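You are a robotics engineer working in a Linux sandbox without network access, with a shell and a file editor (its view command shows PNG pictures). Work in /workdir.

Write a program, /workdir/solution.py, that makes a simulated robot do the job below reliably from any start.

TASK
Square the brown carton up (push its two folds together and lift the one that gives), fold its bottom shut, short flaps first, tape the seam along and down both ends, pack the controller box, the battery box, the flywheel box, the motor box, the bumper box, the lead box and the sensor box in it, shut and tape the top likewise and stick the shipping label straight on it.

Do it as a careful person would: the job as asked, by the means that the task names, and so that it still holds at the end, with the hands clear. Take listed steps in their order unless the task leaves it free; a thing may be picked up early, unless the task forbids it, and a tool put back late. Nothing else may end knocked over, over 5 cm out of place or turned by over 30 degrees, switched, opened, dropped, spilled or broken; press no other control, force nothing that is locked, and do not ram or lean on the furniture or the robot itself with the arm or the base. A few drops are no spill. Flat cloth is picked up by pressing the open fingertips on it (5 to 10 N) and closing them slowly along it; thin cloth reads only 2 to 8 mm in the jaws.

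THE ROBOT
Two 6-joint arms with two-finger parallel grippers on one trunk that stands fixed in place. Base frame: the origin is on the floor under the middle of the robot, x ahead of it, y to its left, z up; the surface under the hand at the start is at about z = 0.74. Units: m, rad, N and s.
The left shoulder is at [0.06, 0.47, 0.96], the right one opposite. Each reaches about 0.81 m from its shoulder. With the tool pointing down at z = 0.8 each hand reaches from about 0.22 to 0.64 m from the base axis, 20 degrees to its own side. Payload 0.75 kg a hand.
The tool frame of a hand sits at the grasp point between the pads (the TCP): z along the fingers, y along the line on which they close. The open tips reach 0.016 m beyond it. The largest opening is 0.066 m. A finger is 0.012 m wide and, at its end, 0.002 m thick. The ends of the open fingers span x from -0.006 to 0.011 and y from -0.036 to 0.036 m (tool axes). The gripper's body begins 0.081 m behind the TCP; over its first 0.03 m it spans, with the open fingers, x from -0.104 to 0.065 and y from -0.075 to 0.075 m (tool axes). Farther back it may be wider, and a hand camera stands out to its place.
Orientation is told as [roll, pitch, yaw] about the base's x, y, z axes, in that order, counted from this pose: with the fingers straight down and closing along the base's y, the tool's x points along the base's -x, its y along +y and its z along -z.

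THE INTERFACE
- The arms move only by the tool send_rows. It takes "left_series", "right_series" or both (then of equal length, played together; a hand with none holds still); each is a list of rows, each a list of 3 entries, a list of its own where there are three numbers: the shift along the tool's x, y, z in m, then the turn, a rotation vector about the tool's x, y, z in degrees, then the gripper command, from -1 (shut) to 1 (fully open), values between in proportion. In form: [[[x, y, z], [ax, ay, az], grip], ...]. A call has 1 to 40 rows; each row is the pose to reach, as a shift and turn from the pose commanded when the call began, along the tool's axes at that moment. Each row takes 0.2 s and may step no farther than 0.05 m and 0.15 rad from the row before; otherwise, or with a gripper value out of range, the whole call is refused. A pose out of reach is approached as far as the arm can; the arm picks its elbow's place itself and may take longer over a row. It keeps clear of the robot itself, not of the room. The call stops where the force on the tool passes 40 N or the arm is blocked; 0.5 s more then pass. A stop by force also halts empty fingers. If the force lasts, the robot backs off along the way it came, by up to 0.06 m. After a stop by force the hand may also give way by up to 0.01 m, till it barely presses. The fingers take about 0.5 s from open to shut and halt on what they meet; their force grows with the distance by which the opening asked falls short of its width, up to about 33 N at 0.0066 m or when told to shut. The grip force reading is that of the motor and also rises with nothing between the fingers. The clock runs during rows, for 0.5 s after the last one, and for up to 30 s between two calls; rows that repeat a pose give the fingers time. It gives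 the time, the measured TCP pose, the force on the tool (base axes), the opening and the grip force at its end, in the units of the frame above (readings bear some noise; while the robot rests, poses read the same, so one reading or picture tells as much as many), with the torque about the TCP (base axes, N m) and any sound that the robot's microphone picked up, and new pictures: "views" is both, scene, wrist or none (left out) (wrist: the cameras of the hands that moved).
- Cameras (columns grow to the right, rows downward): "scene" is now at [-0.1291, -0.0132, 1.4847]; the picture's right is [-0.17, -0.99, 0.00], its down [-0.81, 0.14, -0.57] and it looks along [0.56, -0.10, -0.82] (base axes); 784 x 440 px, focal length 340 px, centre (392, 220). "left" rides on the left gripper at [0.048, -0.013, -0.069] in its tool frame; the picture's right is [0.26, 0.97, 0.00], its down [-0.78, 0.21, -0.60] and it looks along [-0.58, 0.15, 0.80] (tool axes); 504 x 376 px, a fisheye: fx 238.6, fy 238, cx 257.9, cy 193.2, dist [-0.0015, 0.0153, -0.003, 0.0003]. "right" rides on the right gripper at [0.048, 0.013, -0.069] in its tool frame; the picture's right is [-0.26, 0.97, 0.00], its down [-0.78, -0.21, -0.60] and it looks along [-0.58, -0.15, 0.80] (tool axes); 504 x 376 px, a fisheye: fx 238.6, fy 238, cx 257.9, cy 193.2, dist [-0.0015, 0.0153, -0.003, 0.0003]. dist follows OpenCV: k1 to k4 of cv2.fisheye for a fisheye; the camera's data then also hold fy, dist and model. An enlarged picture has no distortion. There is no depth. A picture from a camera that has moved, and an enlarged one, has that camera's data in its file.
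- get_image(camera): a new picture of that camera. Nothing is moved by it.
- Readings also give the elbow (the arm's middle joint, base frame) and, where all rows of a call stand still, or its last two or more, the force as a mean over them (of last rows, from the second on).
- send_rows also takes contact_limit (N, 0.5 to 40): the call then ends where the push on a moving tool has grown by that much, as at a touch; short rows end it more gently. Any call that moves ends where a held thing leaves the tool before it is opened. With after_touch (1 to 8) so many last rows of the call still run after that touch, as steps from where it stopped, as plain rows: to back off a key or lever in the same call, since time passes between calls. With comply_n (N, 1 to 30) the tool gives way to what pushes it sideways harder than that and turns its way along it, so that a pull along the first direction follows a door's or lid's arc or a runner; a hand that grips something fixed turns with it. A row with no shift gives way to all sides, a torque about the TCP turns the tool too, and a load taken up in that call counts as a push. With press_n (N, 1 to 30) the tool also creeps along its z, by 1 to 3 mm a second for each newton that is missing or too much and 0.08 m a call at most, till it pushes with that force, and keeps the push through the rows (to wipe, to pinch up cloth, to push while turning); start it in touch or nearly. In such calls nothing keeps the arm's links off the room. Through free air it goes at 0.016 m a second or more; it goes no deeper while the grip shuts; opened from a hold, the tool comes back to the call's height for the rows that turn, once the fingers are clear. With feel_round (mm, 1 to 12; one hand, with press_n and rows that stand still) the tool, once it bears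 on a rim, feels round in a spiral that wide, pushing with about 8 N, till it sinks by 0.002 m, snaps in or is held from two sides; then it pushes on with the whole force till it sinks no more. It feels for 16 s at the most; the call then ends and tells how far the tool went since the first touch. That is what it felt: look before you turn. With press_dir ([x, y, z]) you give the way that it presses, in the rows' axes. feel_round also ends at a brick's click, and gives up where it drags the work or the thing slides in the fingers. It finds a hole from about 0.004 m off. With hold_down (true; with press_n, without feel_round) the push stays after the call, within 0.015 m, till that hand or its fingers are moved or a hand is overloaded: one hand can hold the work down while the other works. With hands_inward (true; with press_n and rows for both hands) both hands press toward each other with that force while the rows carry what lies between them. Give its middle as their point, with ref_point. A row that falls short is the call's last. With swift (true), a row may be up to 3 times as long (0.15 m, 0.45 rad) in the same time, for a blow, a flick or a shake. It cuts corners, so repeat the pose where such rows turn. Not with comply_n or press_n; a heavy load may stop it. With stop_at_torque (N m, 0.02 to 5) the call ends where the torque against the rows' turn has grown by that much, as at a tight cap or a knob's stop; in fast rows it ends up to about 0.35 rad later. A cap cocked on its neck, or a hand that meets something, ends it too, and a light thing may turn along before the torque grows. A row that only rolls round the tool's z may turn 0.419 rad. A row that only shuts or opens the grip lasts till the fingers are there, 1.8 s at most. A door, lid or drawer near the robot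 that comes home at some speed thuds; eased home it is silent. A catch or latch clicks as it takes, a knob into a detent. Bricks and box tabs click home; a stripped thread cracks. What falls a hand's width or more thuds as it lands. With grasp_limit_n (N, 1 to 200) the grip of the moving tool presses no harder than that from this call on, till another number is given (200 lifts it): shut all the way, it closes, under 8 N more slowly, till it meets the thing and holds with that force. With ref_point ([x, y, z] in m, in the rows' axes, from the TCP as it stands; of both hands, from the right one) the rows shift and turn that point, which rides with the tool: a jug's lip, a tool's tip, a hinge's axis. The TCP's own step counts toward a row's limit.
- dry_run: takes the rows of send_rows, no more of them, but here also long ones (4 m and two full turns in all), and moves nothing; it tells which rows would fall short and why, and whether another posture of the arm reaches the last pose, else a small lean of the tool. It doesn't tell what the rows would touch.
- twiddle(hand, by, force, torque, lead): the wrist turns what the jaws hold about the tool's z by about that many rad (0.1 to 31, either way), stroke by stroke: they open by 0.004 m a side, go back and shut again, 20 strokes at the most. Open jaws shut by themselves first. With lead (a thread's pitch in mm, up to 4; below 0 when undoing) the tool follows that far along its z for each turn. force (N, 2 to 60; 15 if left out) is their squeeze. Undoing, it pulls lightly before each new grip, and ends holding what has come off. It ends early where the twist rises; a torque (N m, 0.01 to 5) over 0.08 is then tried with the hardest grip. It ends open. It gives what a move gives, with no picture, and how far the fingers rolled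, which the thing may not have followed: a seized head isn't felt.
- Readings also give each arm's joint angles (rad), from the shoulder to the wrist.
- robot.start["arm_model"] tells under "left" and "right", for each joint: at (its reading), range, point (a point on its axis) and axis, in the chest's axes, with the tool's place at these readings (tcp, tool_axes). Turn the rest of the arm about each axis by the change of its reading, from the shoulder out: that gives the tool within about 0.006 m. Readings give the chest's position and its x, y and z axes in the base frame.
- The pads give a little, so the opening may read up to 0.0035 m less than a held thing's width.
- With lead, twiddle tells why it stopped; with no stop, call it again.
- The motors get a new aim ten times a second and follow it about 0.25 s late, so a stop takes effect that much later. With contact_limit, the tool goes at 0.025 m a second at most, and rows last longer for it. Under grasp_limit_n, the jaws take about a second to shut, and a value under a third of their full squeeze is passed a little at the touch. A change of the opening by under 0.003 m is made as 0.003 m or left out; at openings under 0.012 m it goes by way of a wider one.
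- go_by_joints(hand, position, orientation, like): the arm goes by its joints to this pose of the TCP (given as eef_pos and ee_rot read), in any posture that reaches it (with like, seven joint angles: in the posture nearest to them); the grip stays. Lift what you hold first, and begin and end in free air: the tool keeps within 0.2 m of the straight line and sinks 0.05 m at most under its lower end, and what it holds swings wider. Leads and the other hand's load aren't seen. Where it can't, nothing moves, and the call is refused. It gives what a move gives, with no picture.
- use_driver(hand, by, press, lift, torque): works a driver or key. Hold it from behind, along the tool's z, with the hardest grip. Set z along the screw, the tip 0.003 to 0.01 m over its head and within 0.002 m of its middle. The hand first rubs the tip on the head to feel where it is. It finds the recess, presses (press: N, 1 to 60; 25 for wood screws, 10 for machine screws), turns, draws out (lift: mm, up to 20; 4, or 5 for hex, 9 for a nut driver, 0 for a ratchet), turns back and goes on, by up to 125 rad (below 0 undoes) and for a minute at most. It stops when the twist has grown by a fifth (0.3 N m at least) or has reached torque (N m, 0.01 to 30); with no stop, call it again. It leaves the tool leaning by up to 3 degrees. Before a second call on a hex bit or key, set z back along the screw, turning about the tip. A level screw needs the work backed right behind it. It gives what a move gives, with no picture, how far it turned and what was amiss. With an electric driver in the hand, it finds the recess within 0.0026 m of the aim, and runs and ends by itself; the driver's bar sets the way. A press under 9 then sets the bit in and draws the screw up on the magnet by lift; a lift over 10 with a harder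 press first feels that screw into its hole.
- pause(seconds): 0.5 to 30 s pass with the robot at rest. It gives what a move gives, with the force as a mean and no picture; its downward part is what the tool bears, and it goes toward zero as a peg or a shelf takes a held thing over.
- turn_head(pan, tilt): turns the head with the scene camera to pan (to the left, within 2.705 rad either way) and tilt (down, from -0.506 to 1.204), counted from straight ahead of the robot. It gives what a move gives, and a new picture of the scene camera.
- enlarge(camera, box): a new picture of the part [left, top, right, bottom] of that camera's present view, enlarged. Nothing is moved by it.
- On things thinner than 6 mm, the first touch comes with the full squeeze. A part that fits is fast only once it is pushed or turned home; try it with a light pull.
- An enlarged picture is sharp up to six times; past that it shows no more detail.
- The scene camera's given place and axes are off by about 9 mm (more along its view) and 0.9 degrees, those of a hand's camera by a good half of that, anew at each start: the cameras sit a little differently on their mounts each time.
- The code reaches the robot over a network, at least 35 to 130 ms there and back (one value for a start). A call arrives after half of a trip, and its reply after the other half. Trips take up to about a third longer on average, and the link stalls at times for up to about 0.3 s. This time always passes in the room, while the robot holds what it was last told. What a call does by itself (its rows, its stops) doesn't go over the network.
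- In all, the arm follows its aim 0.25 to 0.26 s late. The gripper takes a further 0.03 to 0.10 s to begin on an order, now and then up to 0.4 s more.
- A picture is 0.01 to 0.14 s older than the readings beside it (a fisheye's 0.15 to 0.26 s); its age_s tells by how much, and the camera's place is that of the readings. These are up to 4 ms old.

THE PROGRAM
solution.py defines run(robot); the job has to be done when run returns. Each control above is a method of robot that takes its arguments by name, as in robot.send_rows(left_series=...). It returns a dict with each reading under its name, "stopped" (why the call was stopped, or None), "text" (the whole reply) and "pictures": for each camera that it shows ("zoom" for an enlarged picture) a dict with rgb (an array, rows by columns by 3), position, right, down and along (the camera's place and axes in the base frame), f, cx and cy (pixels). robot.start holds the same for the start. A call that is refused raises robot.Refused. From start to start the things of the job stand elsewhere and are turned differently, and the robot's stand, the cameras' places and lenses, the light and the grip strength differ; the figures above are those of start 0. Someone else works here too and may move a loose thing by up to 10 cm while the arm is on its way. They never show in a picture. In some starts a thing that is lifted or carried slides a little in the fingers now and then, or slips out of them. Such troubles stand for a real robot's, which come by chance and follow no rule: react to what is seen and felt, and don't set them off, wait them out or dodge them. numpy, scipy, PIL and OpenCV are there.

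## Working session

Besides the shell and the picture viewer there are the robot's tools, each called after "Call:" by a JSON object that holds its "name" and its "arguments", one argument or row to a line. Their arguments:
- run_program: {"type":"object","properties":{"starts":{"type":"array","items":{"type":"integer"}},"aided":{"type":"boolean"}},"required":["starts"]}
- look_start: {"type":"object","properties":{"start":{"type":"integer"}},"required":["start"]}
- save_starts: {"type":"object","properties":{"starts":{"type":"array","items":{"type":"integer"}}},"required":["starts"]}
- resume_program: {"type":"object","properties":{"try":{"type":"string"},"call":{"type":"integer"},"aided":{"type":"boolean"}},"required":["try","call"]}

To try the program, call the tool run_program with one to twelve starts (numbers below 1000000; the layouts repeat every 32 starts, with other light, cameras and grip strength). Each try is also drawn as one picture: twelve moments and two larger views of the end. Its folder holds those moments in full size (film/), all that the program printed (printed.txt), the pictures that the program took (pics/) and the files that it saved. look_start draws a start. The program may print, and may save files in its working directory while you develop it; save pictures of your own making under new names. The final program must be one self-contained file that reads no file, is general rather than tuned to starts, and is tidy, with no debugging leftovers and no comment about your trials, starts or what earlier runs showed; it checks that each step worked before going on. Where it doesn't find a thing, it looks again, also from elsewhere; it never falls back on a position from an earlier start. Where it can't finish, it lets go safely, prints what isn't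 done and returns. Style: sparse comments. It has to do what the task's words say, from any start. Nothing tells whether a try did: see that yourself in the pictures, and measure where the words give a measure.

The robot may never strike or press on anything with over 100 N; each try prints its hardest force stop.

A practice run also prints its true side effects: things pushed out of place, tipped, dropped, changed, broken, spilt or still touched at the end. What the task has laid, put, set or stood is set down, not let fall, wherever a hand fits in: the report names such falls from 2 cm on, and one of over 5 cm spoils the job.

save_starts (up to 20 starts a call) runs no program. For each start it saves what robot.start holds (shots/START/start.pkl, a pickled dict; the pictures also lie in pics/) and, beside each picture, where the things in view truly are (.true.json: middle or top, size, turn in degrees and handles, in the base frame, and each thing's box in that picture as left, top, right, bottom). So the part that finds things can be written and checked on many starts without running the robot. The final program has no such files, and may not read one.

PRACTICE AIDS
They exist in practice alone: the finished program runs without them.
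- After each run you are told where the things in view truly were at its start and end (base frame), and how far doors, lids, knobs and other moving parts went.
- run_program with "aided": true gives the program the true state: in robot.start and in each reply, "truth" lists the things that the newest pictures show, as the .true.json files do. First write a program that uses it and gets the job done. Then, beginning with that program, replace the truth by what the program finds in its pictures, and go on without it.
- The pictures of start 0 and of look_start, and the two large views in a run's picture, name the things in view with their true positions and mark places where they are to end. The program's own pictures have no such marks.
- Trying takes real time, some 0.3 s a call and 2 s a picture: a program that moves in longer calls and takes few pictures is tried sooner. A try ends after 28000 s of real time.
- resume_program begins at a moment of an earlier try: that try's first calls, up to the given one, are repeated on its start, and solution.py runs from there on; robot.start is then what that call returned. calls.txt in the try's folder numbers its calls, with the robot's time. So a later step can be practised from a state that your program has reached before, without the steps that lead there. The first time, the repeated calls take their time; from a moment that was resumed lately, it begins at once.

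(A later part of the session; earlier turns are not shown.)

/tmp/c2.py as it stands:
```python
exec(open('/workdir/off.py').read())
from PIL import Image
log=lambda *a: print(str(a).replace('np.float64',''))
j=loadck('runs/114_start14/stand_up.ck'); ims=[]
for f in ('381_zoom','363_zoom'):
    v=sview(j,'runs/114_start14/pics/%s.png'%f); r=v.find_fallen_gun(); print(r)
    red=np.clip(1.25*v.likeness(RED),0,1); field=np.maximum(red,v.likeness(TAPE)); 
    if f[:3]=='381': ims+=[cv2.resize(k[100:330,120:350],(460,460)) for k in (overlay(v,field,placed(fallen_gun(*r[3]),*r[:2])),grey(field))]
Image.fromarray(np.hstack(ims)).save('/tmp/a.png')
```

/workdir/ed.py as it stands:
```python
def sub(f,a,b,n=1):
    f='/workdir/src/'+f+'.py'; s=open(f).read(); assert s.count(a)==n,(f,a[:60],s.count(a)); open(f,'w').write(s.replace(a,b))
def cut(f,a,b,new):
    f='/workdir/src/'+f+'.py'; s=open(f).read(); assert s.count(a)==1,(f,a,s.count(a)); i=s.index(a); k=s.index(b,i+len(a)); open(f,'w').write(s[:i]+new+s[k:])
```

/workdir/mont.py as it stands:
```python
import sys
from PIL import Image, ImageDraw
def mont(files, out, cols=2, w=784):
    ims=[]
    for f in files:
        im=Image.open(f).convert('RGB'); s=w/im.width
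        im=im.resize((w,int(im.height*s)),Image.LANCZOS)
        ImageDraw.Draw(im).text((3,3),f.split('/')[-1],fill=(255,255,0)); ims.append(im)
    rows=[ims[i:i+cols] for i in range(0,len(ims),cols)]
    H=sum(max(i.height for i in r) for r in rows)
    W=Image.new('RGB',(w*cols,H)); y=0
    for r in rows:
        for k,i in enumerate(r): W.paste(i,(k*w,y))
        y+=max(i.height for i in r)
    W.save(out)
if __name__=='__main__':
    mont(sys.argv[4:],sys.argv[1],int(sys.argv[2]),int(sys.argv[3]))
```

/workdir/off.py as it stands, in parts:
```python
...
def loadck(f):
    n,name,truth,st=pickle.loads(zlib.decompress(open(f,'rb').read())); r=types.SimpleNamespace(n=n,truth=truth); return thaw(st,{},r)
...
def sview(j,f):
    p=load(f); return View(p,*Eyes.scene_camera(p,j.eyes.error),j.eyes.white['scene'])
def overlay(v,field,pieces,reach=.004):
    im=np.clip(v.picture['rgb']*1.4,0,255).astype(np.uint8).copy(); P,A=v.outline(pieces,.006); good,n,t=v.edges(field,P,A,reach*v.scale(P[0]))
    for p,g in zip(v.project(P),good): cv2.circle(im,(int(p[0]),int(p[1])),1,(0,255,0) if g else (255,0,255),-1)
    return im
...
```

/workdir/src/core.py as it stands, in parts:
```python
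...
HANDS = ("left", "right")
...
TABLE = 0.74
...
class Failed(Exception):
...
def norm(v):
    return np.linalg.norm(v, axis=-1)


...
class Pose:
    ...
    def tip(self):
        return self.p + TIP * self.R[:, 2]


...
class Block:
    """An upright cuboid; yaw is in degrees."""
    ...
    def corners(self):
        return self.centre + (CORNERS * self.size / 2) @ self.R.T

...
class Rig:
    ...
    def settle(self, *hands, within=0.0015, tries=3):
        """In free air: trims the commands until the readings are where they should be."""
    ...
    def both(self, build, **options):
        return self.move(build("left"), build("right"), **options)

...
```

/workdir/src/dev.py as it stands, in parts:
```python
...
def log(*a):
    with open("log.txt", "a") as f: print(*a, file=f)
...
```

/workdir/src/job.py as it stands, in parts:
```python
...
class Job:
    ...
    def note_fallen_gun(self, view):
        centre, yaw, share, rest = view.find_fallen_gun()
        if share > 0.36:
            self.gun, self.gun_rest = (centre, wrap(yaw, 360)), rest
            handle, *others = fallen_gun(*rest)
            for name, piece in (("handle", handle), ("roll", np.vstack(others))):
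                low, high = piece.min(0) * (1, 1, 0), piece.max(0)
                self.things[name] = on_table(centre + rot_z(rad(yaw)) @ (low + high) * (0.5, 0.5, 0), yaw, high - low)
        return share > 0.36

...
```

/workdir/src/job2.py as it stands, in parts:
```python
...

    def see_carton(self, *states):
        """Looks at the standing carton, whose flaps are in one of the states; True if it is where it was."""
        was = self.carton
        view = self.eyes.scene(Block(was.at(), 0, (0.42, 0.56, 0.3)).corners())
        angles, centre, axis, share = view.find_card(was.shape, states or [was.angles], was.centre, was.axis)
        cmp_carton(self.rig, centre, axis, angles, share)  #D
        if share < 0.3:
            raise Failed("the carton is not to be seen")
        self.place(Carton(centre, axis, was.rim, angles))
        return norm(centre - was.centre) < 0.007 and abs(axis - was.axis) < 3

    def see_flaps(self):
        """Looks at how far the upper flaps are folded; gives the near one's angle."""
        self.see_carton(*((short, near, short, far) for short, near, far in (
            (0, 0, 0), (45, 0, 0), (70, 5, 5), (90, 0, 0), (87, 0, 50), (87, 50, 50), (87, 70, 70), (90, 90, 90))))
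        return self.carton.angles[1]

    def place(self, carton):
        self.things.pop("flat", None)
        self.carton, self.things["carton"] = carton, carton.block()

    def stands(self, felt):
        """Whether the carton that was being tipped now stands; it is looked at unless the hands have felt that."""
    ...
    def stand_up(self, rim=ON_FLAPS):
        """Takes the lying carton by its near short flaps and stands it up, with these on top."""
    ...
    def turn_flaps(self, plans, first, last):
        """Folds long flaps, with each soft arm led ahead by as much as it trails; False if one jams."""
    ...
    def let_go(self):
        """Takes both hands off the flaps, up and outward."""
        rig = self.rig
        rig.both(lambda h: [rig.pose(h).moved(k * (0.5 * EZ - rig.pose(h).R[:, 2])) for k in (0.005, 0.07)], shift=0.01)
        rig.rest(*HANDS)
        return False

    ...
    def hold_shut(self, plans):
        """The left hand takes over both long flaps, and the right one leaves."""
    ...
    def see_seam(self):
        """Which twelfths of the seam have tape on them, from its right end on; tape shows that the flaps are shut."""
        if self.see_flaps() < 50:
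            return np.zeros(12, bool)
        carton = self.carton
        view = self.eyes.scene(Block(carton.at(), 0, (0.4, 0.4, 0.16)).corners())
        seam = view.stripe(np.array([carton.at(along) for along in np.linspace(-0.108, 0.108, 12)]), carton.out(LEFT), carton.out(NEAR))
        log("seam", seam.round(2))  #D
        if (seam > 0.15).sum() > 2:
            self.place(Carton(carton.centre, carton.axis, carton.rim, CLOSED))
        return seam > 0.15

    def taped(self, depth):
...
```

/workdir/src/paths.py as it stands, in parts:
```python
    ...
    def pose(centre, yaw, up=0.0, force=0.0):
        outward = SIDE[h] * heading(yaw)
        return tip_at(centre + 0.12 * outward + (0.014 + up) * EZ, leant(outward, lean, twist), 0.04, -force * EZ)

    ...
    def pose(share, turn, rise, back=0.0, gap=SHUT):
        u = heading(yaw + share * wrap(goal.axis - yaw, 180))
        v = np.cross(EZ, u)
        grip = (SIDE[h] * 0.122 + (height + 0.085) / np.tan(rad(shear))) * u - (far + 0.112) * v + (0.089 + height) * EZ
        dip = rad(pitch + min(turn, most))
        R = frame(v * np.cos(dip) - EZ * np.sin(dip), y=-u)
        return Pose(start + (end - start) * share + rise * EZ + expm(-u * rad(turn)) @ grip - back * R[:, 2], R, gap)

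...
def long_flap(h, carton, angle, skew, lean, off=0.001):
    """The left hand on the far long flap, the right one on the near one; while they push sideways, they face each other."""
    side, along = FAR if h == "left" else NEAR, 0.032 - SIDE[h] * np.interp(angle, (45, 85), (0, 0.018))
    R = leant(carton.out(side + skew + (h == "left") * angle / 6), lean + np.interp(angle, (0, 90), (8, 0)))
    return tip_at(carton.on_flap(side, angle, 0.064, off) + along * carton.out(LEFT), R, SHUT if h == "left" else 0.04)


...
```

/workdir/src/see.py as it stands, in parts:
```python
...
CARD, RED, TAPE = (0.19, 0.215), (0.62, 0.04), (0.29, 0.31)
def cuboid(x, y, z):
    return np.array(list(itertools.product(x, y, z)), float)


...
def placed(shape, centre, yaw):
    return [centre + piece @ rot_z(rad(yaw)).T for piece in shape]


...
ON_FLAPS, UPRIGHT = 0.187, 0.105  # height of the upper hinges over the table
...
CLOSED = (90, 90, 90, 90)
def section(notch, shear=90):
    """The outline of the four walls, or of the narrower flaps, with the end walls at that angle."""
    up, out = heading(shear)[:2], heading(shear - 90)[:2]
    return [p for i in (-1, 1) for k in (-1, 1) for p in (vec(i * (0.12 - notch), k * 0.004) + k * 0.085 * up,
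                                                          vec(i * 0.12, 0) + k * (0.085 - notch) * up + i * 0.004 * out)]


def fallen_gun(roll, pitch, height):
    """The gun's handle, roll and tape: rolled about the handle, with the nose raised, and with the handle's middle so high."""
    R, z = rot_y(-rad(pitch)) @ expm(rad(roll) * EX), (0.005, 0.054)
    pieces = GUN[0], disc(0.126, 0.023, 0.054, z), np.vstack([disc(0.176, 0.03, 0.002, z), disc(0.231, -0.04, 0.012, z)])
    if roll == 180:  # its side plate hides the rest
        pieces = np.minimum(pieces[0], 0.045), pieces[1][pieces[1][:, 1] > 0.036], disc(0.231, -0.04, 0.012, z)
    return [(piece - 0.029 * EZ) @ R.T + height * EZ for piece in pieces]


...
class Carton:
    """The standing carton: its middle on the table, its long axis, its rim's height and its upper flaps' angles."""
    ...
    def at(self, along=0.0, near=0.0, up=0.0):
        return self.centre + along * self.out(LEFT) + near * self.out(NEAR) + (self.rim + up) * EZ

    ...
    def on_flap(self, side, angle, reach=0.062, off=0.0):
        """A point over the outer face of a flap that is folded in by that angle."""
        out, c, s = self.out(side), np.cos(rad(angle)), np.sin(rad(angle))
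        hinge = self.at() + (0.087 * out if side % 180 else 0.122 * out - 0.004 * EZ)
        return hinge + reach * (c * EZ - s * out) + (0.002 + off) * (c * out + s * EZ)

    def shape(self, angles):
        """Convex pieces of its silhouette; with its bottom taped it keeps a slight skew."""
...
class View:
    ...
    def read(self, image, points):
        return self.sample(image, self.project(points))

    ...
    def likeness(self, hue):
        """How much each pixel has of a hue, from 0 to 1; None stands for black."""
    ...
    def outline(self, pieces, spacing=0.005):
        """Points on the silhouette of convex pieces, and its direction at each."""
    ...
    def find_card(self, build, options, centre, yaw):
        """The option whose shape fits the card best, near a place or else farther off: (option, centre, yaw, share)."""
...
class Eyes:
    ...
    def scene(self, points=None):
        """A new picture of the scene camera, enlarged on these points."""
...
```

View /tmp/a.png

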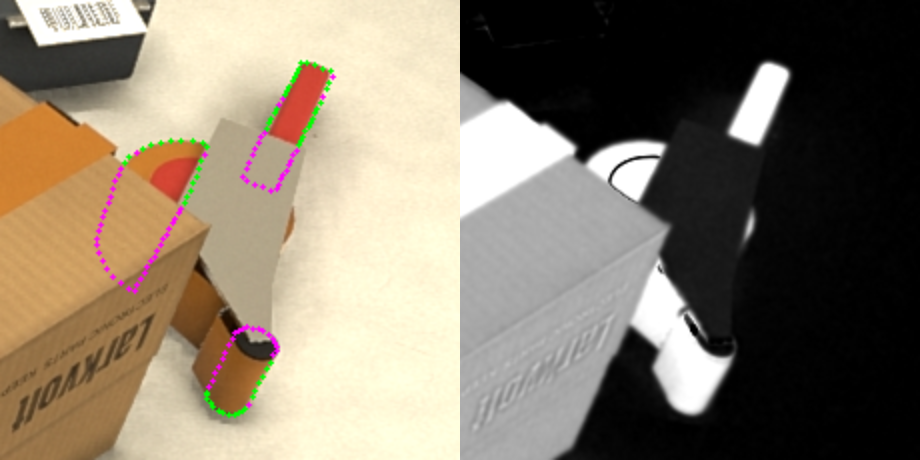

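```bash
cd /workdir && sed -n '/    def approach/,/    def look_for_gun/p' src/job2.py; sed -n '/    def tape_bottom/,/    def turn_round/p' src/job2.py
```

```text
    def approach(self, build, own, cost=None, gap=SHUT):
        """Brings both hands to the start of their paths on the carton; gives each hand's option."""
        for _ in range(4):
            self.see_carton()
            plans, goals = self.rig.agree(lambda h, *how: build(h, self.carton, *how), [()], own, cost, ("carton",))
            self.rig.enter(goals, gap)
            if self.see_carton():
                return plans
        raise Failed("the carton does not stay in its place")

    def crease_short_flaps(self, most):
        """Bends the empty carton's short flaps far inward, so that they spring back to level."""
        rig = self.rig

        def path(h, carton, steep):
            return ([short_flap(h, carton, 0, steep, off=0.045)] + [short_flap(h, carton, a, steep) for a in np.linspace(0, most, 16)])

        plans = self.approach(path, [(-5,), (0,), (5,)], lambda steep: 0.01 * abs(steep))
        paths = {h: path(h, self.carton, *plans[h]) for h in HANDS}
        rig.both(lambda h: paths[h][0])
        rig.settle(*HANDS)
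        if rig.both(lambda h: paths[h][1:], shift=0.008):
            rig.pause(14)
        rep(rig, "creased"); tr(rig, "bottom flap")  #D
        rig.both(lambda h: paths[h][-2:7:-1] + [short_flap(h, self.carton, 45, *plans[h], reach=0.08, off=0.07)], shift=0.012)
        self.place(Carton(self.carton.centre, self.carton.axis, ON_FLAPS, (87, 0, 87, 0)))
        rig.rest(*HANDS)

    def turn_flaps(self, plans, first, last):
        """Folds long flaps, with each soft arm led ahead by as much as it trails; False if one jams."""
        rig, carton = self.rig, self.carton
        for angle in np.linspace(first, last, 1 + int(round((last - first) / 9))):
            inward = {h: long_flap(h, carton, angle, *how, off=-1).p - long_flap(h, carton, angle, *how, off=0).p for h, how in plans.items()}
            lead = {h: max(rig.lag(h) @ inward[h], 0) for h in plans}
            log(f"  flap {angle:.0f} lead", {h: round(k * 1000) for h, k in lead.items()}, truth_of(rig, "front top flap" if carton.rim == UPRIGHT else "front bottom flap"), truth_of(rig, "back top flap" if carton.rim == UPRIGHT else "back bottom flap"))  #D
            if max(lead.values()) > 0.033 or not rig.move(**{h: long_flap(h, carton, angle, *plans[h], off=-lead[h]) for h in plans}, shift=0.006):
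                return False
        return True

    def let_go(self):
        """Takes both hands off the flaps, up and outward."""
        rig = self.rig
        rig.both(lambda h: [rig.pose(h).moved(k * (0.5 * EZ - rig.pose(h).R[:, 2])) for k in (0.005, 0.07)], shift=0.01)
        rig.rest(*HANDS)
        return False

    def unhand(self):
        """Takes the left hand off the shut flaps."""
        if self.holding:
            self.holding = False
            self.rig.withdraw("left")
            self.rig.rest("left")

    def fold_long_flaps(self):
        """Shuts both long flaps and leaves the left hand on them; False if they jam."""
        rig = self.rig

        def path(h, carton, *how):
            return ([long_flap(h, carton, 0, *how, off=0.045)] + [long_flap(h, carton, a, *how, off=-0.02) for a in range(0, 91, 15)]
                    + [straddling(carton, 0.01)] * (h == "left"))

        plans = self.approach(path, list(itertools.product((0, 15, 30, 45, 60), (41, 49))), lambda skew, lean: 0.004 * skew)
        rig.both(lambda h: long_flap(h, self.carton, 0, *plans[h], off=0.02))
        rig.settle(*HANDS)
        return self.hold_shut(plans) if self.turn_flaps(plans, 0, 90) else self.let_go()

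    def hold_shut(self, plans):
        """The left hand takes over both long flaps, and the right one leaves."""
        rig = self.rig
        rep(rig, "long"); tr(rig, "flap")  #D
        rig.pause(6)
        rig.move(left=[long_flap("left", self.carton, 90, *plans["left"], off=0.005), straddling(self.carton, 0.01)], shift=0.008)
        rig.bear("left", straddling(self.carton), 12)
        heights = [rig.pose(h).tip[2] - self.carton.at()[2] for h in HANDS]
        rig.move(right=[long_flap("right", self.carton, 90, *plans["right"], off=k) for k in (0.012, 0.09)])
        self.place(Carton(self.carton.centre, self.carton.axis, self.carton.rim, CLOSED))
        rig.rest("right")
        rep(rig, "hold", "left")  #D
        log("heights", np.round(heights, 3))  #D
        self.see_carton()
        return max(heights) < 0.019 and rig.pose("left").tip[2] < self.carton.at()[2] + 0.019 or self.let_go()

    def close_bottom(self):
        for most in (154, 160, 165):
            if self.see_flaps() < 30:
                self.drag(*self.station("stand"), 0.05)
                self.crease_short_flaps(most)
                self.drag(*self.taping_station())
            self.bring_to_tape()
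            if self.fold_long_flaps():
                return
        raise Failed("the bottom flaps will not shut")

    # -------------------------------------------------------------- tape

    def look_for_gun(self, centre, yaw):
    def tape_bottom(self):
        self.tape_half(self.close_bottom)

    def tape_top(self):
        self.tape_half(self.close_top)

    def turn_round(self):
```

```bash
cd /workdir && sed -n '/    def close_top/,/    def shove\|# ---/p' src/job2.py | head -70; sed -n '/    def find_card/,/^    def [a-z_]*(/p' src/see.py; sed -n '/^def long_flap/,/^def straddling/p' src/paths.py; grep -n "^7[2-3][0-9] " runs/114_start9/calls.txt | cut -c1-70 | grep -i enl; ls runs/114_start9/pics/*zoom.png | sed 's/.*pics.//' | sort -n | awk -F_ '$1>770 && $1<830' | tr '\n' ' '
```

```text
    def close_top(self):
        for _ in range(4):
            if self.see_flaps() < 30:
                self.drag(*self.taping_station())
            self.bring_to_tape()
            if self.fold_long_flaps() if min(self.carton.angles[::2]) > 80 else self.fold_top():
                return
        raise Failed("the top flaps will not shut")

    # -------------------------------------------------------------- label
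    def find_card(self, build, options, centre, yaw):
        """The option whose shape fits the card best, near a place or else farther off: (option, centre, yaw, share)."""
        field, best = self.card(), (None, centre, yaw, 0.0)
        for wide in (False, True):
            for option in options:
                shape = build(option)
                guess = self.search(field, shape, centre, yaw + np.arange(-40, 41, 10), 0.144, 0.016) if wide else (centre, yaw)
                guess = self.search(field, shape, guess[0], guess[1] + np.arange(-8, 9, 4), 0.024, 0.006)
                best = max(best, (option, *self.fit(field, shape, *guess, reaches=(0.012, 0.007))), key=lambda b: b[3])
            if best[3] > 0.45:
                break
        return best

    def find_gun(self):
def long_flap(h, carton, angle, skew, lean, off=0.001):
    """The left hand on the far long flap, the right one on the near one; while they push sideways, they face each other."""
    side, along = FAR if h == "left" else NEAR, 0.032 - SIDE[h] * np.interp(angle, (45, 85), (0, 0.018))
    R = leant(carton.out(side + skew + (h == "left") * angle / 6), lean + np.interp(angle, (0, 90), (8, 0)))
    return tip_at(carton.on_flap(side, angle, 0.064, off) + along * carton.out(LEFT), R, SHUT if h == "left" else 0.04)


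def straddling(carton, up=0.0):
721:721 1477.0 s enlarge
729:729 1502.2 s enlarge
730:730 1503.0 s enlarge
738:738 1517.4 s enlarge
775_zoom.png 784_zoom.png 793_zoom.png 794_zoom.png 802_zoom.png 820_zoom.png 827_zoom.png 828_zoom.png 829_zoom.png 
```

```bash
cd /workdir && sed -n '/    def fold_top/,/    def close_top/p' src/job2.py; sed -n '/^class Carton/,/^class View/p' src/see.py | head -60; python3 mont.py /tmp/a.png 2 700 runs/114_start9/pics/793_zoom.png runs/114_start9/pics/802_zoom.png
```

```text
    def fold_top(self):
        """With the boxes under them the short flaps cannot be creased flat, so the right hand wedges both down."""
        rig = self.rig

        def first(h, carton, lean):
            return pinning(carton, lean) if h == "left" else wedging(carton)

        def path(h, carton, lean, *how):
            return (first(h, carton, lean) + changing_flaps(h, carton, *how) + [long_flap(h, carton, a, *how, off=-0.02) for a in range(0, 91, 15)]
                    + [straddling(carton, 0.01)] * (h == "left"))

        plans = self.approach(path, list(itertools.product((44, 38, 33), (15, 30, 45, 60), (41, 49))),
                              lambda lean, skew, _: 0.004 * skew - 0.008 * (lean - 44))
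        short, plans = {h: first(h, self.carton, plans[h][0]) for h in HANDS}, {h: plans[h][1:] for h in HANDS}
        rig.both(lambda h: short[h][0])
        rig.settle(*HANDS)
        if not (rig.both(lambda h: short[h][1:-2], shift=0.008) and rig.move(right=short["right"][-2:], shift=0.004)) or rig.lag("right")[2] < -0.016:
            return self.let_go()
        rep(rig, "wedge"); snap(self, self.carton.at(), 0.2, "top flap")  #D
        far, near = ({h: plans[h]} for h in HANDS)
        rig.move(left=changing_flaps("left", self.carton, *plans["left"]), shift=0.012)
        if not self.turn_flaps(far, 0, 56):
            return self.let_go()
        rep(rig, "far"); snap(self, self.carton.at(), 0.2, "top flap")  #D
        rig.move(right=changing_flaps("right", self.carton, *plans["right"]), shift=0.012)
        return self.hold_shut(plans) if self.turn_flaps(far, 63, 90) and self.turn_flaps(near, 0, 90) else self.let_go()

    def close_top(self):
class Carton:
    """The standing carton: its middle on the table, its long axis, its rim's height and its upper flaps' angles."""

    def __init__(self, centre, axis, rim, angles=(0, 0, 0, 0)):
        self.centre, self.axis, self.rim, self.angles = vec(*centre[:2], TABLE), axis, rim, angles

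    def out(self, side):
        return heading(self.axis + side)

    def at(self, along=0.0, near=0.0, up=0.0):
        return self.centre + along * self.out(LEFT) + near * self.out(NEAR) + (self.rim + up) * EZ

    def toward(self, centre, axis, share=1.0):
        return Carton(self.centre + share * (centre - self.centre), self.axis + share * (axis - self.axis), self.rim, self.angles)

    def on_flap(self, side, angle, reach=0.062, off=0.0):
        """A point over the outer face of a flap that is folded in by that angle."""
        out, c, s = self.out(side), np.cos(rad(angle)), np.sin(rad(angle))
        hinge = self.at() + (0.087 * out if side % 180 else 0.122 * out - 0.004 * EZ)
        return hinge + reach * (c * EZ - s * out) + (0.002 + off) * (c * out + s * EZ)

    def shape(self, angles):
        """Convex pieces of its silhouette; with its bottom taped it keeps a slight skew."""
        own, skew = Carton((0, 0), 0, self.rim - TABLE), np.eye(3)
        skew[1, 0] = 0.035 * (self.rim == UPRIGHT)
        parts = ((0.004, (0, self.rim)), (0, (self.rim - 0.099, self.rim - 0.002)))
        walls = [[(*p, z) for p in section(notch) for z in heights] for notch, heights in parts]
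        flaps = [[own.on_flap(side, angle, reach, off) + k * (0.116 if side % 180 else 0.081) * own.out(side + 90)
                  for reach, off, k in cuboid((0, 0.093), (-0.004, 0), (-1, 1))] for side, angle in zip(SIDES, angles)]
        return [piece @ skew for piece in walls + flaps]

    def block(self):
        height = self.rim + max(0.004, 0.086 * np.cos(rad(min(self.angles))))
        return Block(self.centre + height / 2 * EZ, self.axis, (0.248, 0.178, height))


# ------------------------------------------------------------------ pictures

class View:
```

View /tmp/a.png

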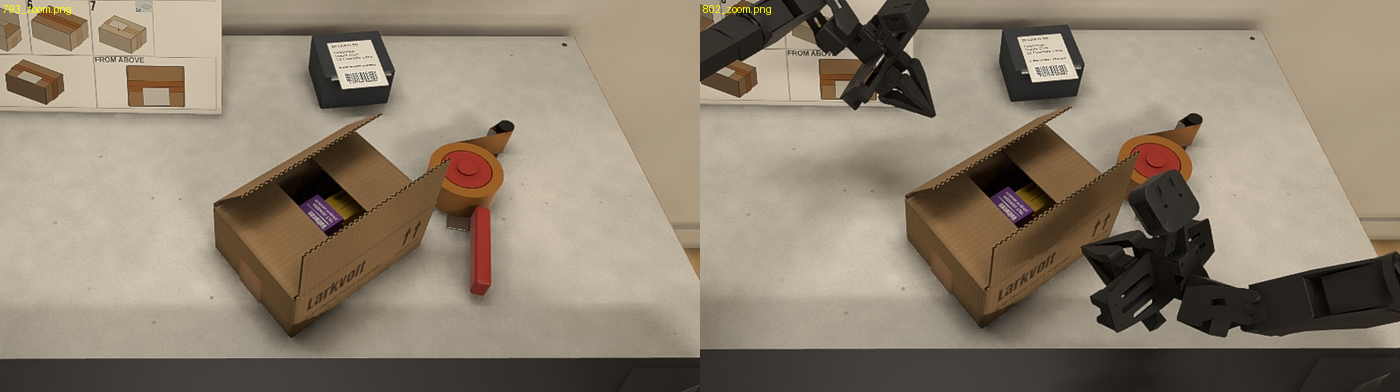

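```bash
cd /workdir && python3 - <<'E'
import re,glob
for f in sorted(glob.glob('runs/10[589]_*/log.txt')+glob.glob('runs/114_*/log.txt')):
    out=[];cur=0;seam=[]
    for l in open(f):
        m=re.match(r"  flap (\d+) lead (\{.*\})",l)
        if m: cur=max(cur,max(eval(m[2]).values()))
        elif l.startswith('heights'): out.append(f"{cur}/{max(map(float,re.findall(r'-?[0-9.]+',l)))*1000:.0f}"); cur=0
        elif l.startswith('seam'): v=list(map(float,re.findall(r'-?[0-9.]+',l))); seam.append(f"{min(v[:6]):.2f}-{max(v):.2f}")
    print(f.split('/')[1],out,seam)
E
sed -n '/    def stripe/,/^    def [a-z_]*(\|^class /p' src/see.py
```

```text
105_start0 ['24/9', '30/8'] ['0.53-0.55', '0.01-0.55', '0.01-0.57', '0.01-0.56', '0.54-0.57', '0.53-0.55', '0.01-0.56', '0.51-0.58']
105_start1 ['24/8'] ['0.48-0.52', '0.01-0.49', '0.49-0.52']
105_start2 [] []
105_start4 ['23/9'] ['0.50-0.53', '0.01-0.52', '0.51-0.53']
105_start5 ['24/9', '32/7'] ['0.48-0.51', '0.01-0.50', '0.49-0.50', '0.49-0.52', '0.01-0.50', '0.48-0.52']
105_start6 ['35/8'] ['0.53-0.55', '0.01-0.54', '0.52-0.55']
108_start1 ['23/8', '27/7'] ['0.49-0.52', '0.01-0.52', '0.49-0.51', '0.47-0.51', '0.01-0.50', '0.01-0.51', '0.01-0.50', '0.48-0.54']
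108_start2 ['23/8', '27/8', '11/8', '14/7', '9/7', '11/7', '10/8'] ['0.49-0.52', '0.01-0.52', '0.50-0.53', '0.01-0.22', '0.01-0.22', '0.01-0.21', '0.01-0.21', '0.01-0.24', '0.01-0.25', '0.01-0.27', '0.01-0.27', '0.01-0.25', '0.01-0.25', '0.09-0.41', '0.08-0.41', '0.50-0.52', '0.01-0.50', '0.01-0.51', '0.01-0.50', '0.01-0.51', '0.01-0.50', '0.01-0.50', '0.01-0.51', '0.01-0.51', '0.01-0.50', '0.01-0.51', '0.01-0.51', '0.01-0.51', '0.01-0.51', '0.01-0.50', '0.01-0.51', '0.01-0.51', '0.01-0.50', '0.01-0.50', '0.01-0.52', '0.01-0.51']
108_start3 ['24/8', '28/6'] ['0.48-0.51', '0.01-0.51', '0.49-0.51', '0.50-0.52', '0.01-0.50', '0.49-0.52']
108_start4 ['22/9', '31/7'] ['0.50-0.52', '0.01-0.52', '0.51-0.53', '0.51-0.53', '0.01-0.52', '0.49-0.55']
108_start6 ['27/9', '49/7'] ['0.52-0.56', '0.02-0.54', '0.53-0.56', '0.52-0.55', '0.01-0.54', '0.52-0.57']
108_start7 [] []
109_start10 ['26/9', '31/7'] ['0.50-0.53', '0.01-0.52', '0.51-0.53', '0.51-0.54', '0.01-0.52', '0.49-0.54']
109_start11 ['25/8', '29/7'] ['0.48-0.52', '0.01-0.51', '0.50-0.51', '0.51-0.53', '0.01-0.53', '0.50-0.53']
109_start12 [] []
109_start7 ['23/8'] ['0.50-0.52', '0.01-0.52', '0.51-0.53']
109_start8 ['24/10', '28/14'] ['0.45-0.50', '0.01-0.51', '0.46-0.49', '0.02-0.49', '0.02-0.49', '0.48-0.50', '0.01-0.50']
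109_start9 ['21/10'] ['0.49-0.51', '0.01-0.51', '0.49-0.50']
114_start12 ['23/9', '29/8'] ['0.51-0.54', '0.01-0.53', '0.51-0.53', '0.51-0.55', '0.01-0.51', '0.50-0.55']
114_start13 ['25/7', '30/7'] ['0.50-0.51', '0.01-0.52', '0.50-0.51', '0.48-0.53', '0.01-0.51', '0.48-0.52']
114_start14 ['24/10'] []
114_start7 ['26/8', '28/7'] ['0.49-0.52', '0.01-0.51', '0.48-0.53', '0.51-0.54', '0.01-0.53', '0.51-0.53']
114_start8 ['21/9', '28/6'] ['0.45-0.49', '0.01-0.48', '0.45-0.50', '0.48-0.50', '0.01-0.50', '0.48-0.50']
114_start9 ['21/9', '34/15', '5/17', '4/17'] ['0.48-0.51', '0.01-0.51', '0.49-0.50', '0.02-1.92']
    def stripe(self, points, along, across):
        """How clearly a band as wide as the tape stands out from the card at points of its middle line."""
        def colour(off):
            patch = cuboid(np.linspace(-0.005, 0.005, 7), off + np.linspace(-0.004, 0.004, 7), (0,))[:, :2] @ np.array([along, across])
            logs = np.log([self.read(self.rgb[..., k], points[:, None] + patch).mean(1) for k in range(3)]).T
            return logs - 0.5 * logs.mean(1, keepdims=True)

        steps = [[norm(colour(off + k * 0.015) - colour(off + k * 0.034)) for k in (-1, 1)] for off in np.linspace(-0.012, 0.012, 5)]
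        return np.nan_to_num(np.fmin.reduce(steps, 1)).max(0)

    def find_table(self):
```

```bash
cd /workdir && python3 - <<'E'
from ed import *
sub('see','''    def find_table(self):''','''    def all_card(self, points):
        """Whether evenly lit card or tape is seen at nearly all of these points."""
        light = self.read(self.light, points)
        card = (self.read(np.maximum(self.likeness(CARD), self.likeness(TAPE)), points) > 0.5) & (light > 0.6 * np.median(light))
        log("   all_card", round(card.mean(), 3))  #D
        return card.mean() > 0.96

    def find_table(self):''')
cut('job2','    def see_carton(self, *states):','    def place(self, carton)','''    def see_carton(self, *states):
        """Looks at the standing carton, whose flaps are in one of the states; True if it is where it was."""
        was, states = self.carton, list(states or [self.carton.angles])
        view = self.eyes.scene(Block(was.at(), 0, (0.42, 0.56, 0.3)).corners())
        angles, centre, axis, share = view.find_card(was.shape, states, was.centre, was.axis)
        top = [Carton(centre, axis, was.rim).at(*p) for p in cuboid(np.linspace(-0.07, 0.07, 11), (-0.055, -0.035, -0.016, 0.016, 0.035), (0,))]
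        if angles == CLOSED and states[1:] and not view.all_card(np.array(top)):
            states.remove(CLOSED)
            angles, centre, axis, share = view.find_card(was.shape, states, centre, axis)
        cmp_carton(self.rig, centre, axis, angles, share)  #D
        if share < 0.3:
            raise Failed("the carton is not to be seen")
        self.place(Carton(centre, axis, was.rim, angles))
        return norm(centre - was.centre) < 0.007 and abs(axis - was.axis) < 3

    def see_flaps(self):
        """Looks at how far the upper flaps are folded; gives the near one's angle."""
        self.see_carton(*((short, near, short, far) for short, near, far in (
            (0, 0, 0), (45, 0, 0), (70, 5, 5), (90, 0, 0), (87, 0, 44), (87, 50, 50), (87, 70, 70), (90, 90, 90))))
        return self.carton.angles[1]

''')
sub('job2','max(lead.values()) > 0.033','max(lead.values()) > 0.044')
sub('job2','''        rig.both(lambda h: long_flap(h, self.carton, 0, *plans[h], off=0.02))
        rig.settle(*HANDS)
        return self.hold_shut(plans) if self.turn_flaps(plans, 0, 90) else self.let_go()
''','''        rig.both(lambda h: long_flap(h, self.carton, 0, *plans[h], off=0.02))
        rig.settle(*HANDS)
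        turns = [{h: plans[h]} for h in HANDS] if self.carton.rim == UPRIGHT else [plans]
        return self.hold_shut(plans) if all(self.turn_flaps(turn, 0, 90) for turn in turns) else self.let_go()
''')
sub('job2','''        self.see_carton()
        return max(heights) < 0.019 and rig.pose("left").tip[2] < self.carton.at()[2] + 0.019 or self.let_go()
''','''        was = self.carton
        self.see_carton()
        stayed = norm(self.carton.centre - was.centre) < 0.04 and abs(self.carton.axis - was.axis) < 14
        return stayed and max(*heights, rig.pose("left").tip[2] - was.at()[2]) < 0.019 or self.let_go()
''')
sub('job2','''        if (seam > 0.15).sum() > 2:
            self.place(Carton(carton.centre, carton.axis, carton.rim, CLOSED))
        return seam > 0.15
''','''        seam = (seam > 0.15) & (seam < 0.9)
        if seam.sum() > 2:
            self.place(Carton(carton.centre, carton.axis, carton.rim, CLOSED))
        return seam
''')
sub('see','np.minimum(pieces[0], 0.045)','np.minimum(pieces[0], (0.015, 1, 1))')
sub('job','''        if share > 0.36:
            self.gun,''','''        if share > 0.27:
            self.gun,''')
sub('job','return share > 0.36','return share > 0.27')
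E
grep -n "^CLOSED" src/*.py; python3 /tmp/c2.py; cat > /tmp/c5.py <<'E'
exec(open('/workdir/off.py').read())
log=print
cmp_carton=lambda g,c,a,an,s: print('   ',c[:2],round(a),an,round(s,2))
for ck,f,c,a,rim in (('114_start9/pack','114_start9/pics/793',(.391,-.105),128,UPRIGHT),('114_start14/stand_up','114_start14/pics/363',(.403,-.141),125,ON_FLAPS),('109_start10/turn_round2','111_start10/pics/931',(.39,-.14),126,UPRIGHT)):
    j=loadck('runs/%s.ck'%ck); v=sview(j,'runs/%s_zoom.png'%f); v.brink=j.eyes.brink; j.eyes.scene=lambda p: v; j.carton=Carton(c,a,rim); j.see_flaps()
E
python3 /tmp/c5.py; sed -n '/^def straddling/,/^def /p' src/paths.py; sed -n '/    def withdraw/,/^    def /p' src/core.py
```

```text
src/see.py:46:CLOSED = (90, 90, 90, 90)
('   fallen', [(0.05, (270, 20)), (0.12, (270, 20)), (0.38, (180, 4))])
(array([ 0.645, -0.444,  0.74 ]), np.float64(147.82856102042268), np.float64(0.3756503785534999), (180, 4, 0.022))
('   fallen', [(0.28, (180, 4)), (0.32, (180, 4)), (0.4, (180, 4))])
(array([ 0.645, -0.444,  0.74 ]), np.float64(147.8489393789711), np.float64(0.4022180258561671), (180, 4, 0.022))
   all_card 0.564
    [ 0.392 -0.106] 128 (87, 70, 87, 70) 0.82
   all_card 1.0
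    [ 0.402 -0.137] 126 (90, 90, 90, 90) 0.95
   all_card 1.0
    [ 0.392 -0.147] 126 (90, 90, 90, 90) 0.93
def straddling(carton, up=0.0):
    """The open left hand with a finger on either long flap."""
    return tip_at(carton.at(0.07, 0, 0.007 + up), leant(carton.out(-15), 45), OPEN)


def dragging(carton, centre, axis, first, last, flip):
    def withdraw(self, *hands, by=0.06):
        """Lets go of any push, and draws the hands back along their fingers and a little up."""
        paths = {h: [self.aim(h).moved(k * (0.3 * EZ - self.aim(h).R[:, 2])) for k in (0.0, by)] for h in hands}
        self.move(**paths, shift=0.012)

    def rest(self, *hands):
```

```bash
cd /workdir && python3 - <<'E'
from ed import *
cut('job2','        was, states = self.carton, list(states','        cmp_carton(self.rig, centre, axis, angles, share)','''        was = self.carton
        view = self.eyes.scene(Block(was.at(), 0, (0.42, 0.56, 0.3)).corners())
        angles, centre, axis, share = view.find_card(was.shape, states or [was.angles], was.centre, was.axis)
''')
cut('job2','        """Looks at how far the upper flaps','        return self.carton.angles[1]','''        """Looks at how far the upper flaps are folded; gives the near one's angle, which hardly shows in the outline."""
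        upright, folded = ((0, 0, 0), (45, 0, 0), (70, 5, 5), (90, 0, 0), (87, 0, 44)), ((87, 50, 50), (87, 70, 70), (90, 90, 90))
        self.see_carton(*((short, near, short, far) for short, near, far in (upright if self.carton.angles[1] < 30 else folded)))
''')
sub('job2','''                return False
        return True

    def let_go''','''                return False
            if angle > 70 and "right" in plans:
                carton.angles = (87, 50, 87, 50)
        return True

    def let_go''')
sub('job2','''        seam = (seam > 0.15) & (seam < 0.9)
''','''        top = cuboid(np.linspace(-0.07, 0.07, 11), (-0.055, -0.035, -0.016, 0.016, 0.035), (0,))
        seam = (seam > 0.15) & (seam < 0.9) & view.all_card(np.array([carton.at(*point) for point in top]))
''')
sub('see','card.mean() > 0.96','card.mean() > 0.9')
E
python3 /tmp/c5.py; sed -n '/    def turn_round/,/    def lay_down/p' src/job2.py; grep -n "Carton(" src/job2.py | cut -c1-160
```

```text
    [ 0.392 -0.105] 129 (87, 0, 87, 44) 0.81
    [ 0.403 -0.138] 126 (87, 0, 87, 44) 0.85
    [ 0.392 -0.147] 126 (87, 0, 87, 44) 0.8
    def turn_round(self):
        """The gun cannot press on the left end hard enough, so the ends change places for a second, overlapping strip."""
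        at, axis = self.taping_station()
        self.shove(at, axis - 180)

    # -------------------------------------------------------------- packing

    def lay_down(self):
116:        self.place(Carton(centre, axis, was.rim, angles))
142:        rig, goal = self.rig, Carton(*self.station("stand"), rim)
254:        self.place(Carton(self.carton.centre, self.carton.axis, ON_FLAPS, (87, 0, 87, 0)))
307:        self.place(Carton(self.carton.centre, self.carton.axis, self.carton.rim, CLOSED))
346:        rig, arm, carton = self.rig, self.rig.arm["right"], Carton(centre, axis, self.carton.rim, CLOSED)
546:            self.place(Carton(carton.centre, carton.axis, carton.rim, CLOSED))
```

```bash
cd /workdir && grep -n "FAIL #311" -B16 -A6 runs/114_start12/log.txt | cut -c1-130 | grep -v "gun share"; grep -n "#191" -B4 -A5 runs/114_start7/log.txt | cut -c1-150; sed -n '/^def short_flap/,/^def long_flap/p' src/paths.py
```

```text
77-   carton [ 0.358 -0.056] 104 (87, 0, 87, 0) share 0.79 err [ 7. -3.] -1 tilt None bw91 lb94 lw89 rb94 rw89
78-drag (0, 0, 1)
79-pinch #286 t=616 r tip[ 0.272 -0.077  0.977] e[-1. -0. -0.] r[-0.  0.  0.] F[-0. -1.  7.] w2.7
80-   carton [ 0.399 -0.141] 125 (87, 0, 87, 0) share 0.61 err [ 6. -3.] 0 tilt None bw91 lb93 lw89 rb94 rw89
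81-   carton [ 0.399 -0.141] 125 (87, 0, 87, 0) share 0.62 err [ 6. -3.] 0 tilt None bw91 lb93 lw89 rb94 rw89
82-agree 1.74 {'left': (45, 49), 'right': (0, 41)}
83-   carton [ 0.389 -0.142] 127 (87, 0, 87, 0) share 0.67 err [-4. -4.] 2 tilt None bw91 lb93 lw89 rb94 rw89
84-   carton [ 0.389 -0.142] 127 (87, 0, 87, 0) share 0.64 err [-4. -4.] 2 tilt None bw91 lb93 lw89 rb94 rw89
85-agree 1.76 {'left': (45, 49), 'right': (0, 41)}
86-   carton [ 0.399 -0.141] 125 (87, 0, 87, 0) share 0.62 err [ 6. -3.] 0 tilt None bw91 lb93 lw89 rb94 rw89
87-   carton [ 0.399 -0.141] 125 (87, 0, 87, 0) share 0.62 err [ 6. -3.] 0 tilt None bw91 lb93 lw89 rb94 rw89
88-agree 1.76 {'left': (45, 49), 'right': (0, 41)}
89-   carton [ 0.389 -0.142] 127 (87, 0, 87, 0) share 0.66 err [-4. -4.] 2 tilt None bw91 lb93 lw89 rb94 rw89
90-   carton [ 0.389 -0.142] 127 (87, 0, 87, 0) share 0.65 err [-4. -4.] 2 tilt None bw91 lb93 lw89 rb94 rw89
91-agree 1.76 {'left': (45, 49), 'right': (0, 41)}
92-   carton [ 0.399 -0.141] 125 (87, 0, 87, 0) share 0.62 err [ 6. -3.] 0 tilt None bw91 lb93 lw89 rb94 rw89
93:FAIL #311 tape_bottom:2260>tape_half:2241>close_bottom:1986>fold_long_flaps:1958>approach:1905 Failed('the carton does not stay
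94-   carton [ 0.397 -0.14 ] 126 (70, 5, 70, 5) share 0.76 err [ 4. -2.] 1 tilt None bw91 lb93 lw89 rb94 rw89
95-   carton [ 0.397 -0.14 ] 126 (70, 5, 70, 5) share 0.76 err [ 4. -2.] 1 tilt None bw91 lb93 lw89 rb94 rw89
96-   carton [ 0.397 -0.141] 126 (70, 5, 70, 5) share 0.75 err [ 4. -3.] 1 tilt None bw91 lb93 lw89 rb94 rw89
97-   carton [ 0.398 -0.141] 125 (70, 5, 70, 5) share 0.75 err [ 5. -3.] 0 tilt None bw91 lb93 lw89 rb94 rw89
98-drag (0, 0, 1)
99-pinch #324 t=680 r tip[ 0.327 -0.191  0.976] e[ 0.  0. -1.] r[-0.  0.  0.] F[ 0.  1. 11.] w2.7
33-  squeeze 0.024 apart 0.4226 F -14 15 z 0.0054 0.0221 177.6
34-  squeeze 0.030 apart 0.4229 F -18 16 z 0.0046 0.0223 171.7
35-  squeeze 0.036 apart 0.4227 F -22 19 z 0.0050 0.0219 171.5
36-  squeeze 0.042 apart 0.4223 F -27 24 z 0.0054 0.0210 171.8
37:   #191 send_rows STOP stopped in row 21 (left hand): the force on the tool passed its limit at 40 N (the readings are from after the stop); th
38-   T back wall=123
39-   T back wall=160
40-bent #195 t=419 r tip[ 0.396 -0.116  0.852] e[-0.  5. 10.] r[ 2. -1.  0.] F[-3. -4.  1.] w0.0
41-   tube [ 0.399 -0.022] -93 shear 23 share 0.94 err [-2. -0.] 0 2.0 20.0
42-agree 1.67 {'left': (np.float64(0.09),), 'right': (np.float64(0.09),)}
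def short_flap(h, carton, angle, steep=0, reach=0.062, off=0.001):
    side = LEFT if h == "left" else RIGHT
    lean = np.interp(angle, (0, 60, 90, 150), (50, 35, 25, 6)) + steep
    return tip_at(carton.on_flap(side, angle, reach, off), leant(carton.out(side), lean, 180), SHUT)


def long_flap(h, carton, angle, skew, lean, off=0.001):
```

```bash
cd /workdir && ls runs/114_start12/pics/*zoom.png | sed 's/.*pics.//' | sort -n | awk -F_ '$1>325 && $1<372' | tr '\n' ' '; cat > /tmp/c5.py <<'E'
exec(open('/workdir/off.py').read())
from PIL import Image
import glob
j=loadck('runs/114_start12/stand_up.ck')
fs=sorted(glob.glob('runs/114_start12/pics/*_zoom.png'),key=lambda f:int(f.split('/')[-1].split('_')[0])); fs=[f for f in fs if 340<int(f.split('/')[-1].split('_')[0])<365]
v=sview(j,fs[0]); v.brink=j.eyes.brink; ims=[]
c=Carton((.395,-.14),126,ON_FLAPS)
for an in ((87,0,87,0),(87,5,87,5)):
    _,ce,ax,sh=v.find_card(c.shape,[an],c.centre,c.axis); print(fs[0],ce,ax,sh)
    ims.append(cv2.resize(overlay(v,v.card(),placed(c.shape(an),ce,ax))[40:400,170:570],(700,630)))
Image.fromarray(np.hstack(ims)).save('/tmp/a.png')
E
python3 /tmp/c5.py
```

```text
326_zoom.png 333_zoom.png 334_zoom.png 339_zoom.png 340_zoom.png 344_zoom.png 345_zoom.png 349_zoom.png 350_zoom.png 354_zoom.png 359_zoom.png 360_zoom.png 361_zoom.png 365_zoom.png runs/114_start12/pics/344_zoom.png [ 0.399 -0.141  0.74 ] 125.20365141661543 0.6220663277478127
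runs/114_start12/pics/344_zoom.png [ 0.397 -0.141  0.74 ] 125.80893051920438 0.7639050435033602
```

View /tmp/a.png

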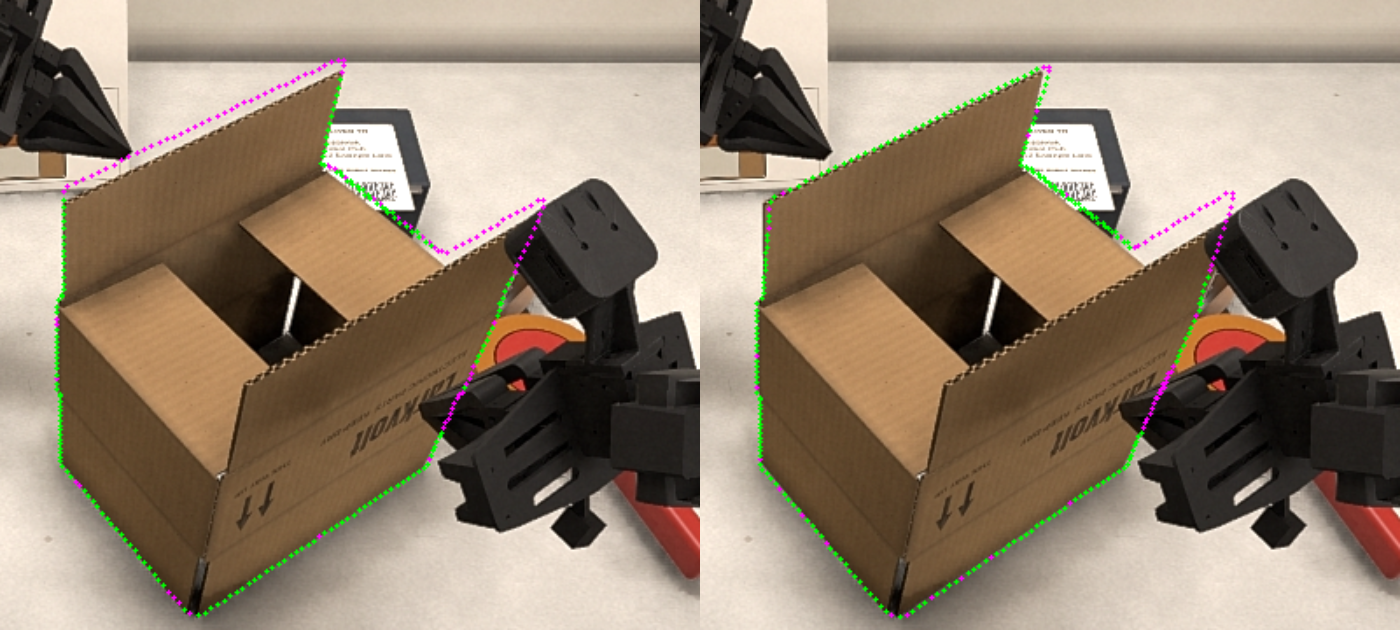

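```bash
cd /workdir && ls runs/114_start12/pics | grep -c true; cat > /tmp/c6.py <<'E'
exec(open('/workdir/off.py').read())
import glob,sys,re
def shape(self,angles,reach,rim):
    own, skew = Carton((0, 0), 0, self.rim - TABLE+rim), np.eye(3)
    skew[1, 0] = 0.035 * (self.rim == UPRIGHT)
    parts = ((0.004, (0, self.rim+rim)), (0, (self.rim+rim - 0.099, self.rim+rim - 0.002)))
    walls = [[(*p, z) for p in section(notch) for z in heights] for notch, heights in parts]
    flaps = [[own.on_flap(side, angle, r, off) + k * (0.116 if side % 180 else 0.081) * own.out(side + 90)
              for r, off, k in cuboid((0, reach), (-0.004, 0), (-1, 1))] for side, angle in zip(SIDES, angles)]
    return [piece @ skew for piece in walls + flaps]
num=lambda f:int(f.split('/')[-1].split('_')[0])
for run in ('114_start7','114_start8','114_start12','114_start13','109_start10','108_start4'):
  calls=[l.split() for l in open(f'runs/{run}/calls.txt') if l[0].isdigit()]
  enl=[int(c[0]) for c in calls if 'enlarge' in c]; fs=sorted(glob.glob(f'runs/{run}/pics/*_zoom.png'),key=num)
  for ck in ('stand_up','pack'):
    j=loadck(f'runs/{run}/{ck}.ck'); n=j.rig.robot.n; i=next(i for i,c in enumerate(enl) if c>n)
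    v=sview(j,fs[i]); v.brink=j.eyes.brink; c=j.carton; out=[]
    for reach,rim in ((.081,0),(.085,0),(.089,0),(.093,0)):
        _,ce,ax,sh=v.find_card(lambda a:shape(c,a,reach,rim),[(0,0,0,0)],c.centre,c.axis); out.append(f"{sh:.2f} ({(ce[0]-c.centre[0])*1000:.0f},{(ce[1]-c.centre[1])*1000:.0f},{ax-c.axis:.1f})")
    print(run,ck,len(enl)==len(fs),' | '.join(out))
E
python3 /tmp/c6.py
```

```text
0
114_start7 stand_up True 0.93 (6,8,-1.0) | 0.88 (6,8,-1.4) | 0.75 (6,8,-1.3) | 0.69 (7,8,-1.2)
114_start7 pack True 0.97 (0,1,-0.4) | 0.92 (-2,-0,0.1) | 0.79 (-1,-0,0.1) | 0.70 (-0,-0,0.0)
114_start8 stand_up True 0.92 (1,-5,-1.2) | 0.91 (-0,-4,-1.3) | 0.86 (-1,-4,-1.1) | 0.74 (-1,-4,-1.2)
114_start8 pack True 0.98 (1,0,0.1) | 0.97 (-1,-0,0.1) | 0.88 (-1,-0,0.1) | 0.73 (-0,-0,0.0)
114_start12 stand_up True 0.92 (7,-5,-0.3) | 0.88 (6,-4,-0.6) | 0.77 (6,-4,-0.7) | 0.72 (7,-4,-0.7)
114_start12 pack True 0.97 (-1,0,0.0) | 0.85 (-1,0,0.0) | 0.71 (-1,0,-0.0) | 0.71 (-0,-0,-0.0)
114_start13 stand_up True 0.91 (4,-6,0.1) | 0.91 (3,-5,-0.3) | 0.75 (3,-5,-0.3) | 0.69 (4,-6,-0.2)
114_start13 pack True 0.97 (-0,-0,0.2) | 0.98 (-2,-1,0.3) | 0.80 (-1,-0,0.2) | 0.72 (-0,-0,-0.0)
109_start10 stand_up True 0.90 (4,-5,-0.2) | 0.88 (3,-5,-0.2) | 0.78 (3,-5,-0.2) | 0.72 (3,-5,-0.2)
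109_start10 pack True 0.97 (-1,-1,1.2) | 0.95 (-2,-1,1.3) | 0.79 (-1,-1,1.3) | 0.72 (-1,-1,1.2)
108_start4 stand_up True 0.89 (6,-5,0.2) | 0.86 (5,-4,-0.5) | 0.81 (6,-4,-0.8) | 0.72 (6,-4,-0.6)
108_start4 pack True 0.98 (-1,-1,1.3) | 0.97 (-2,-1,1.3) | 0.78 (-1,-1,1.3) | 0.72 (-1,-1,1.3)
```

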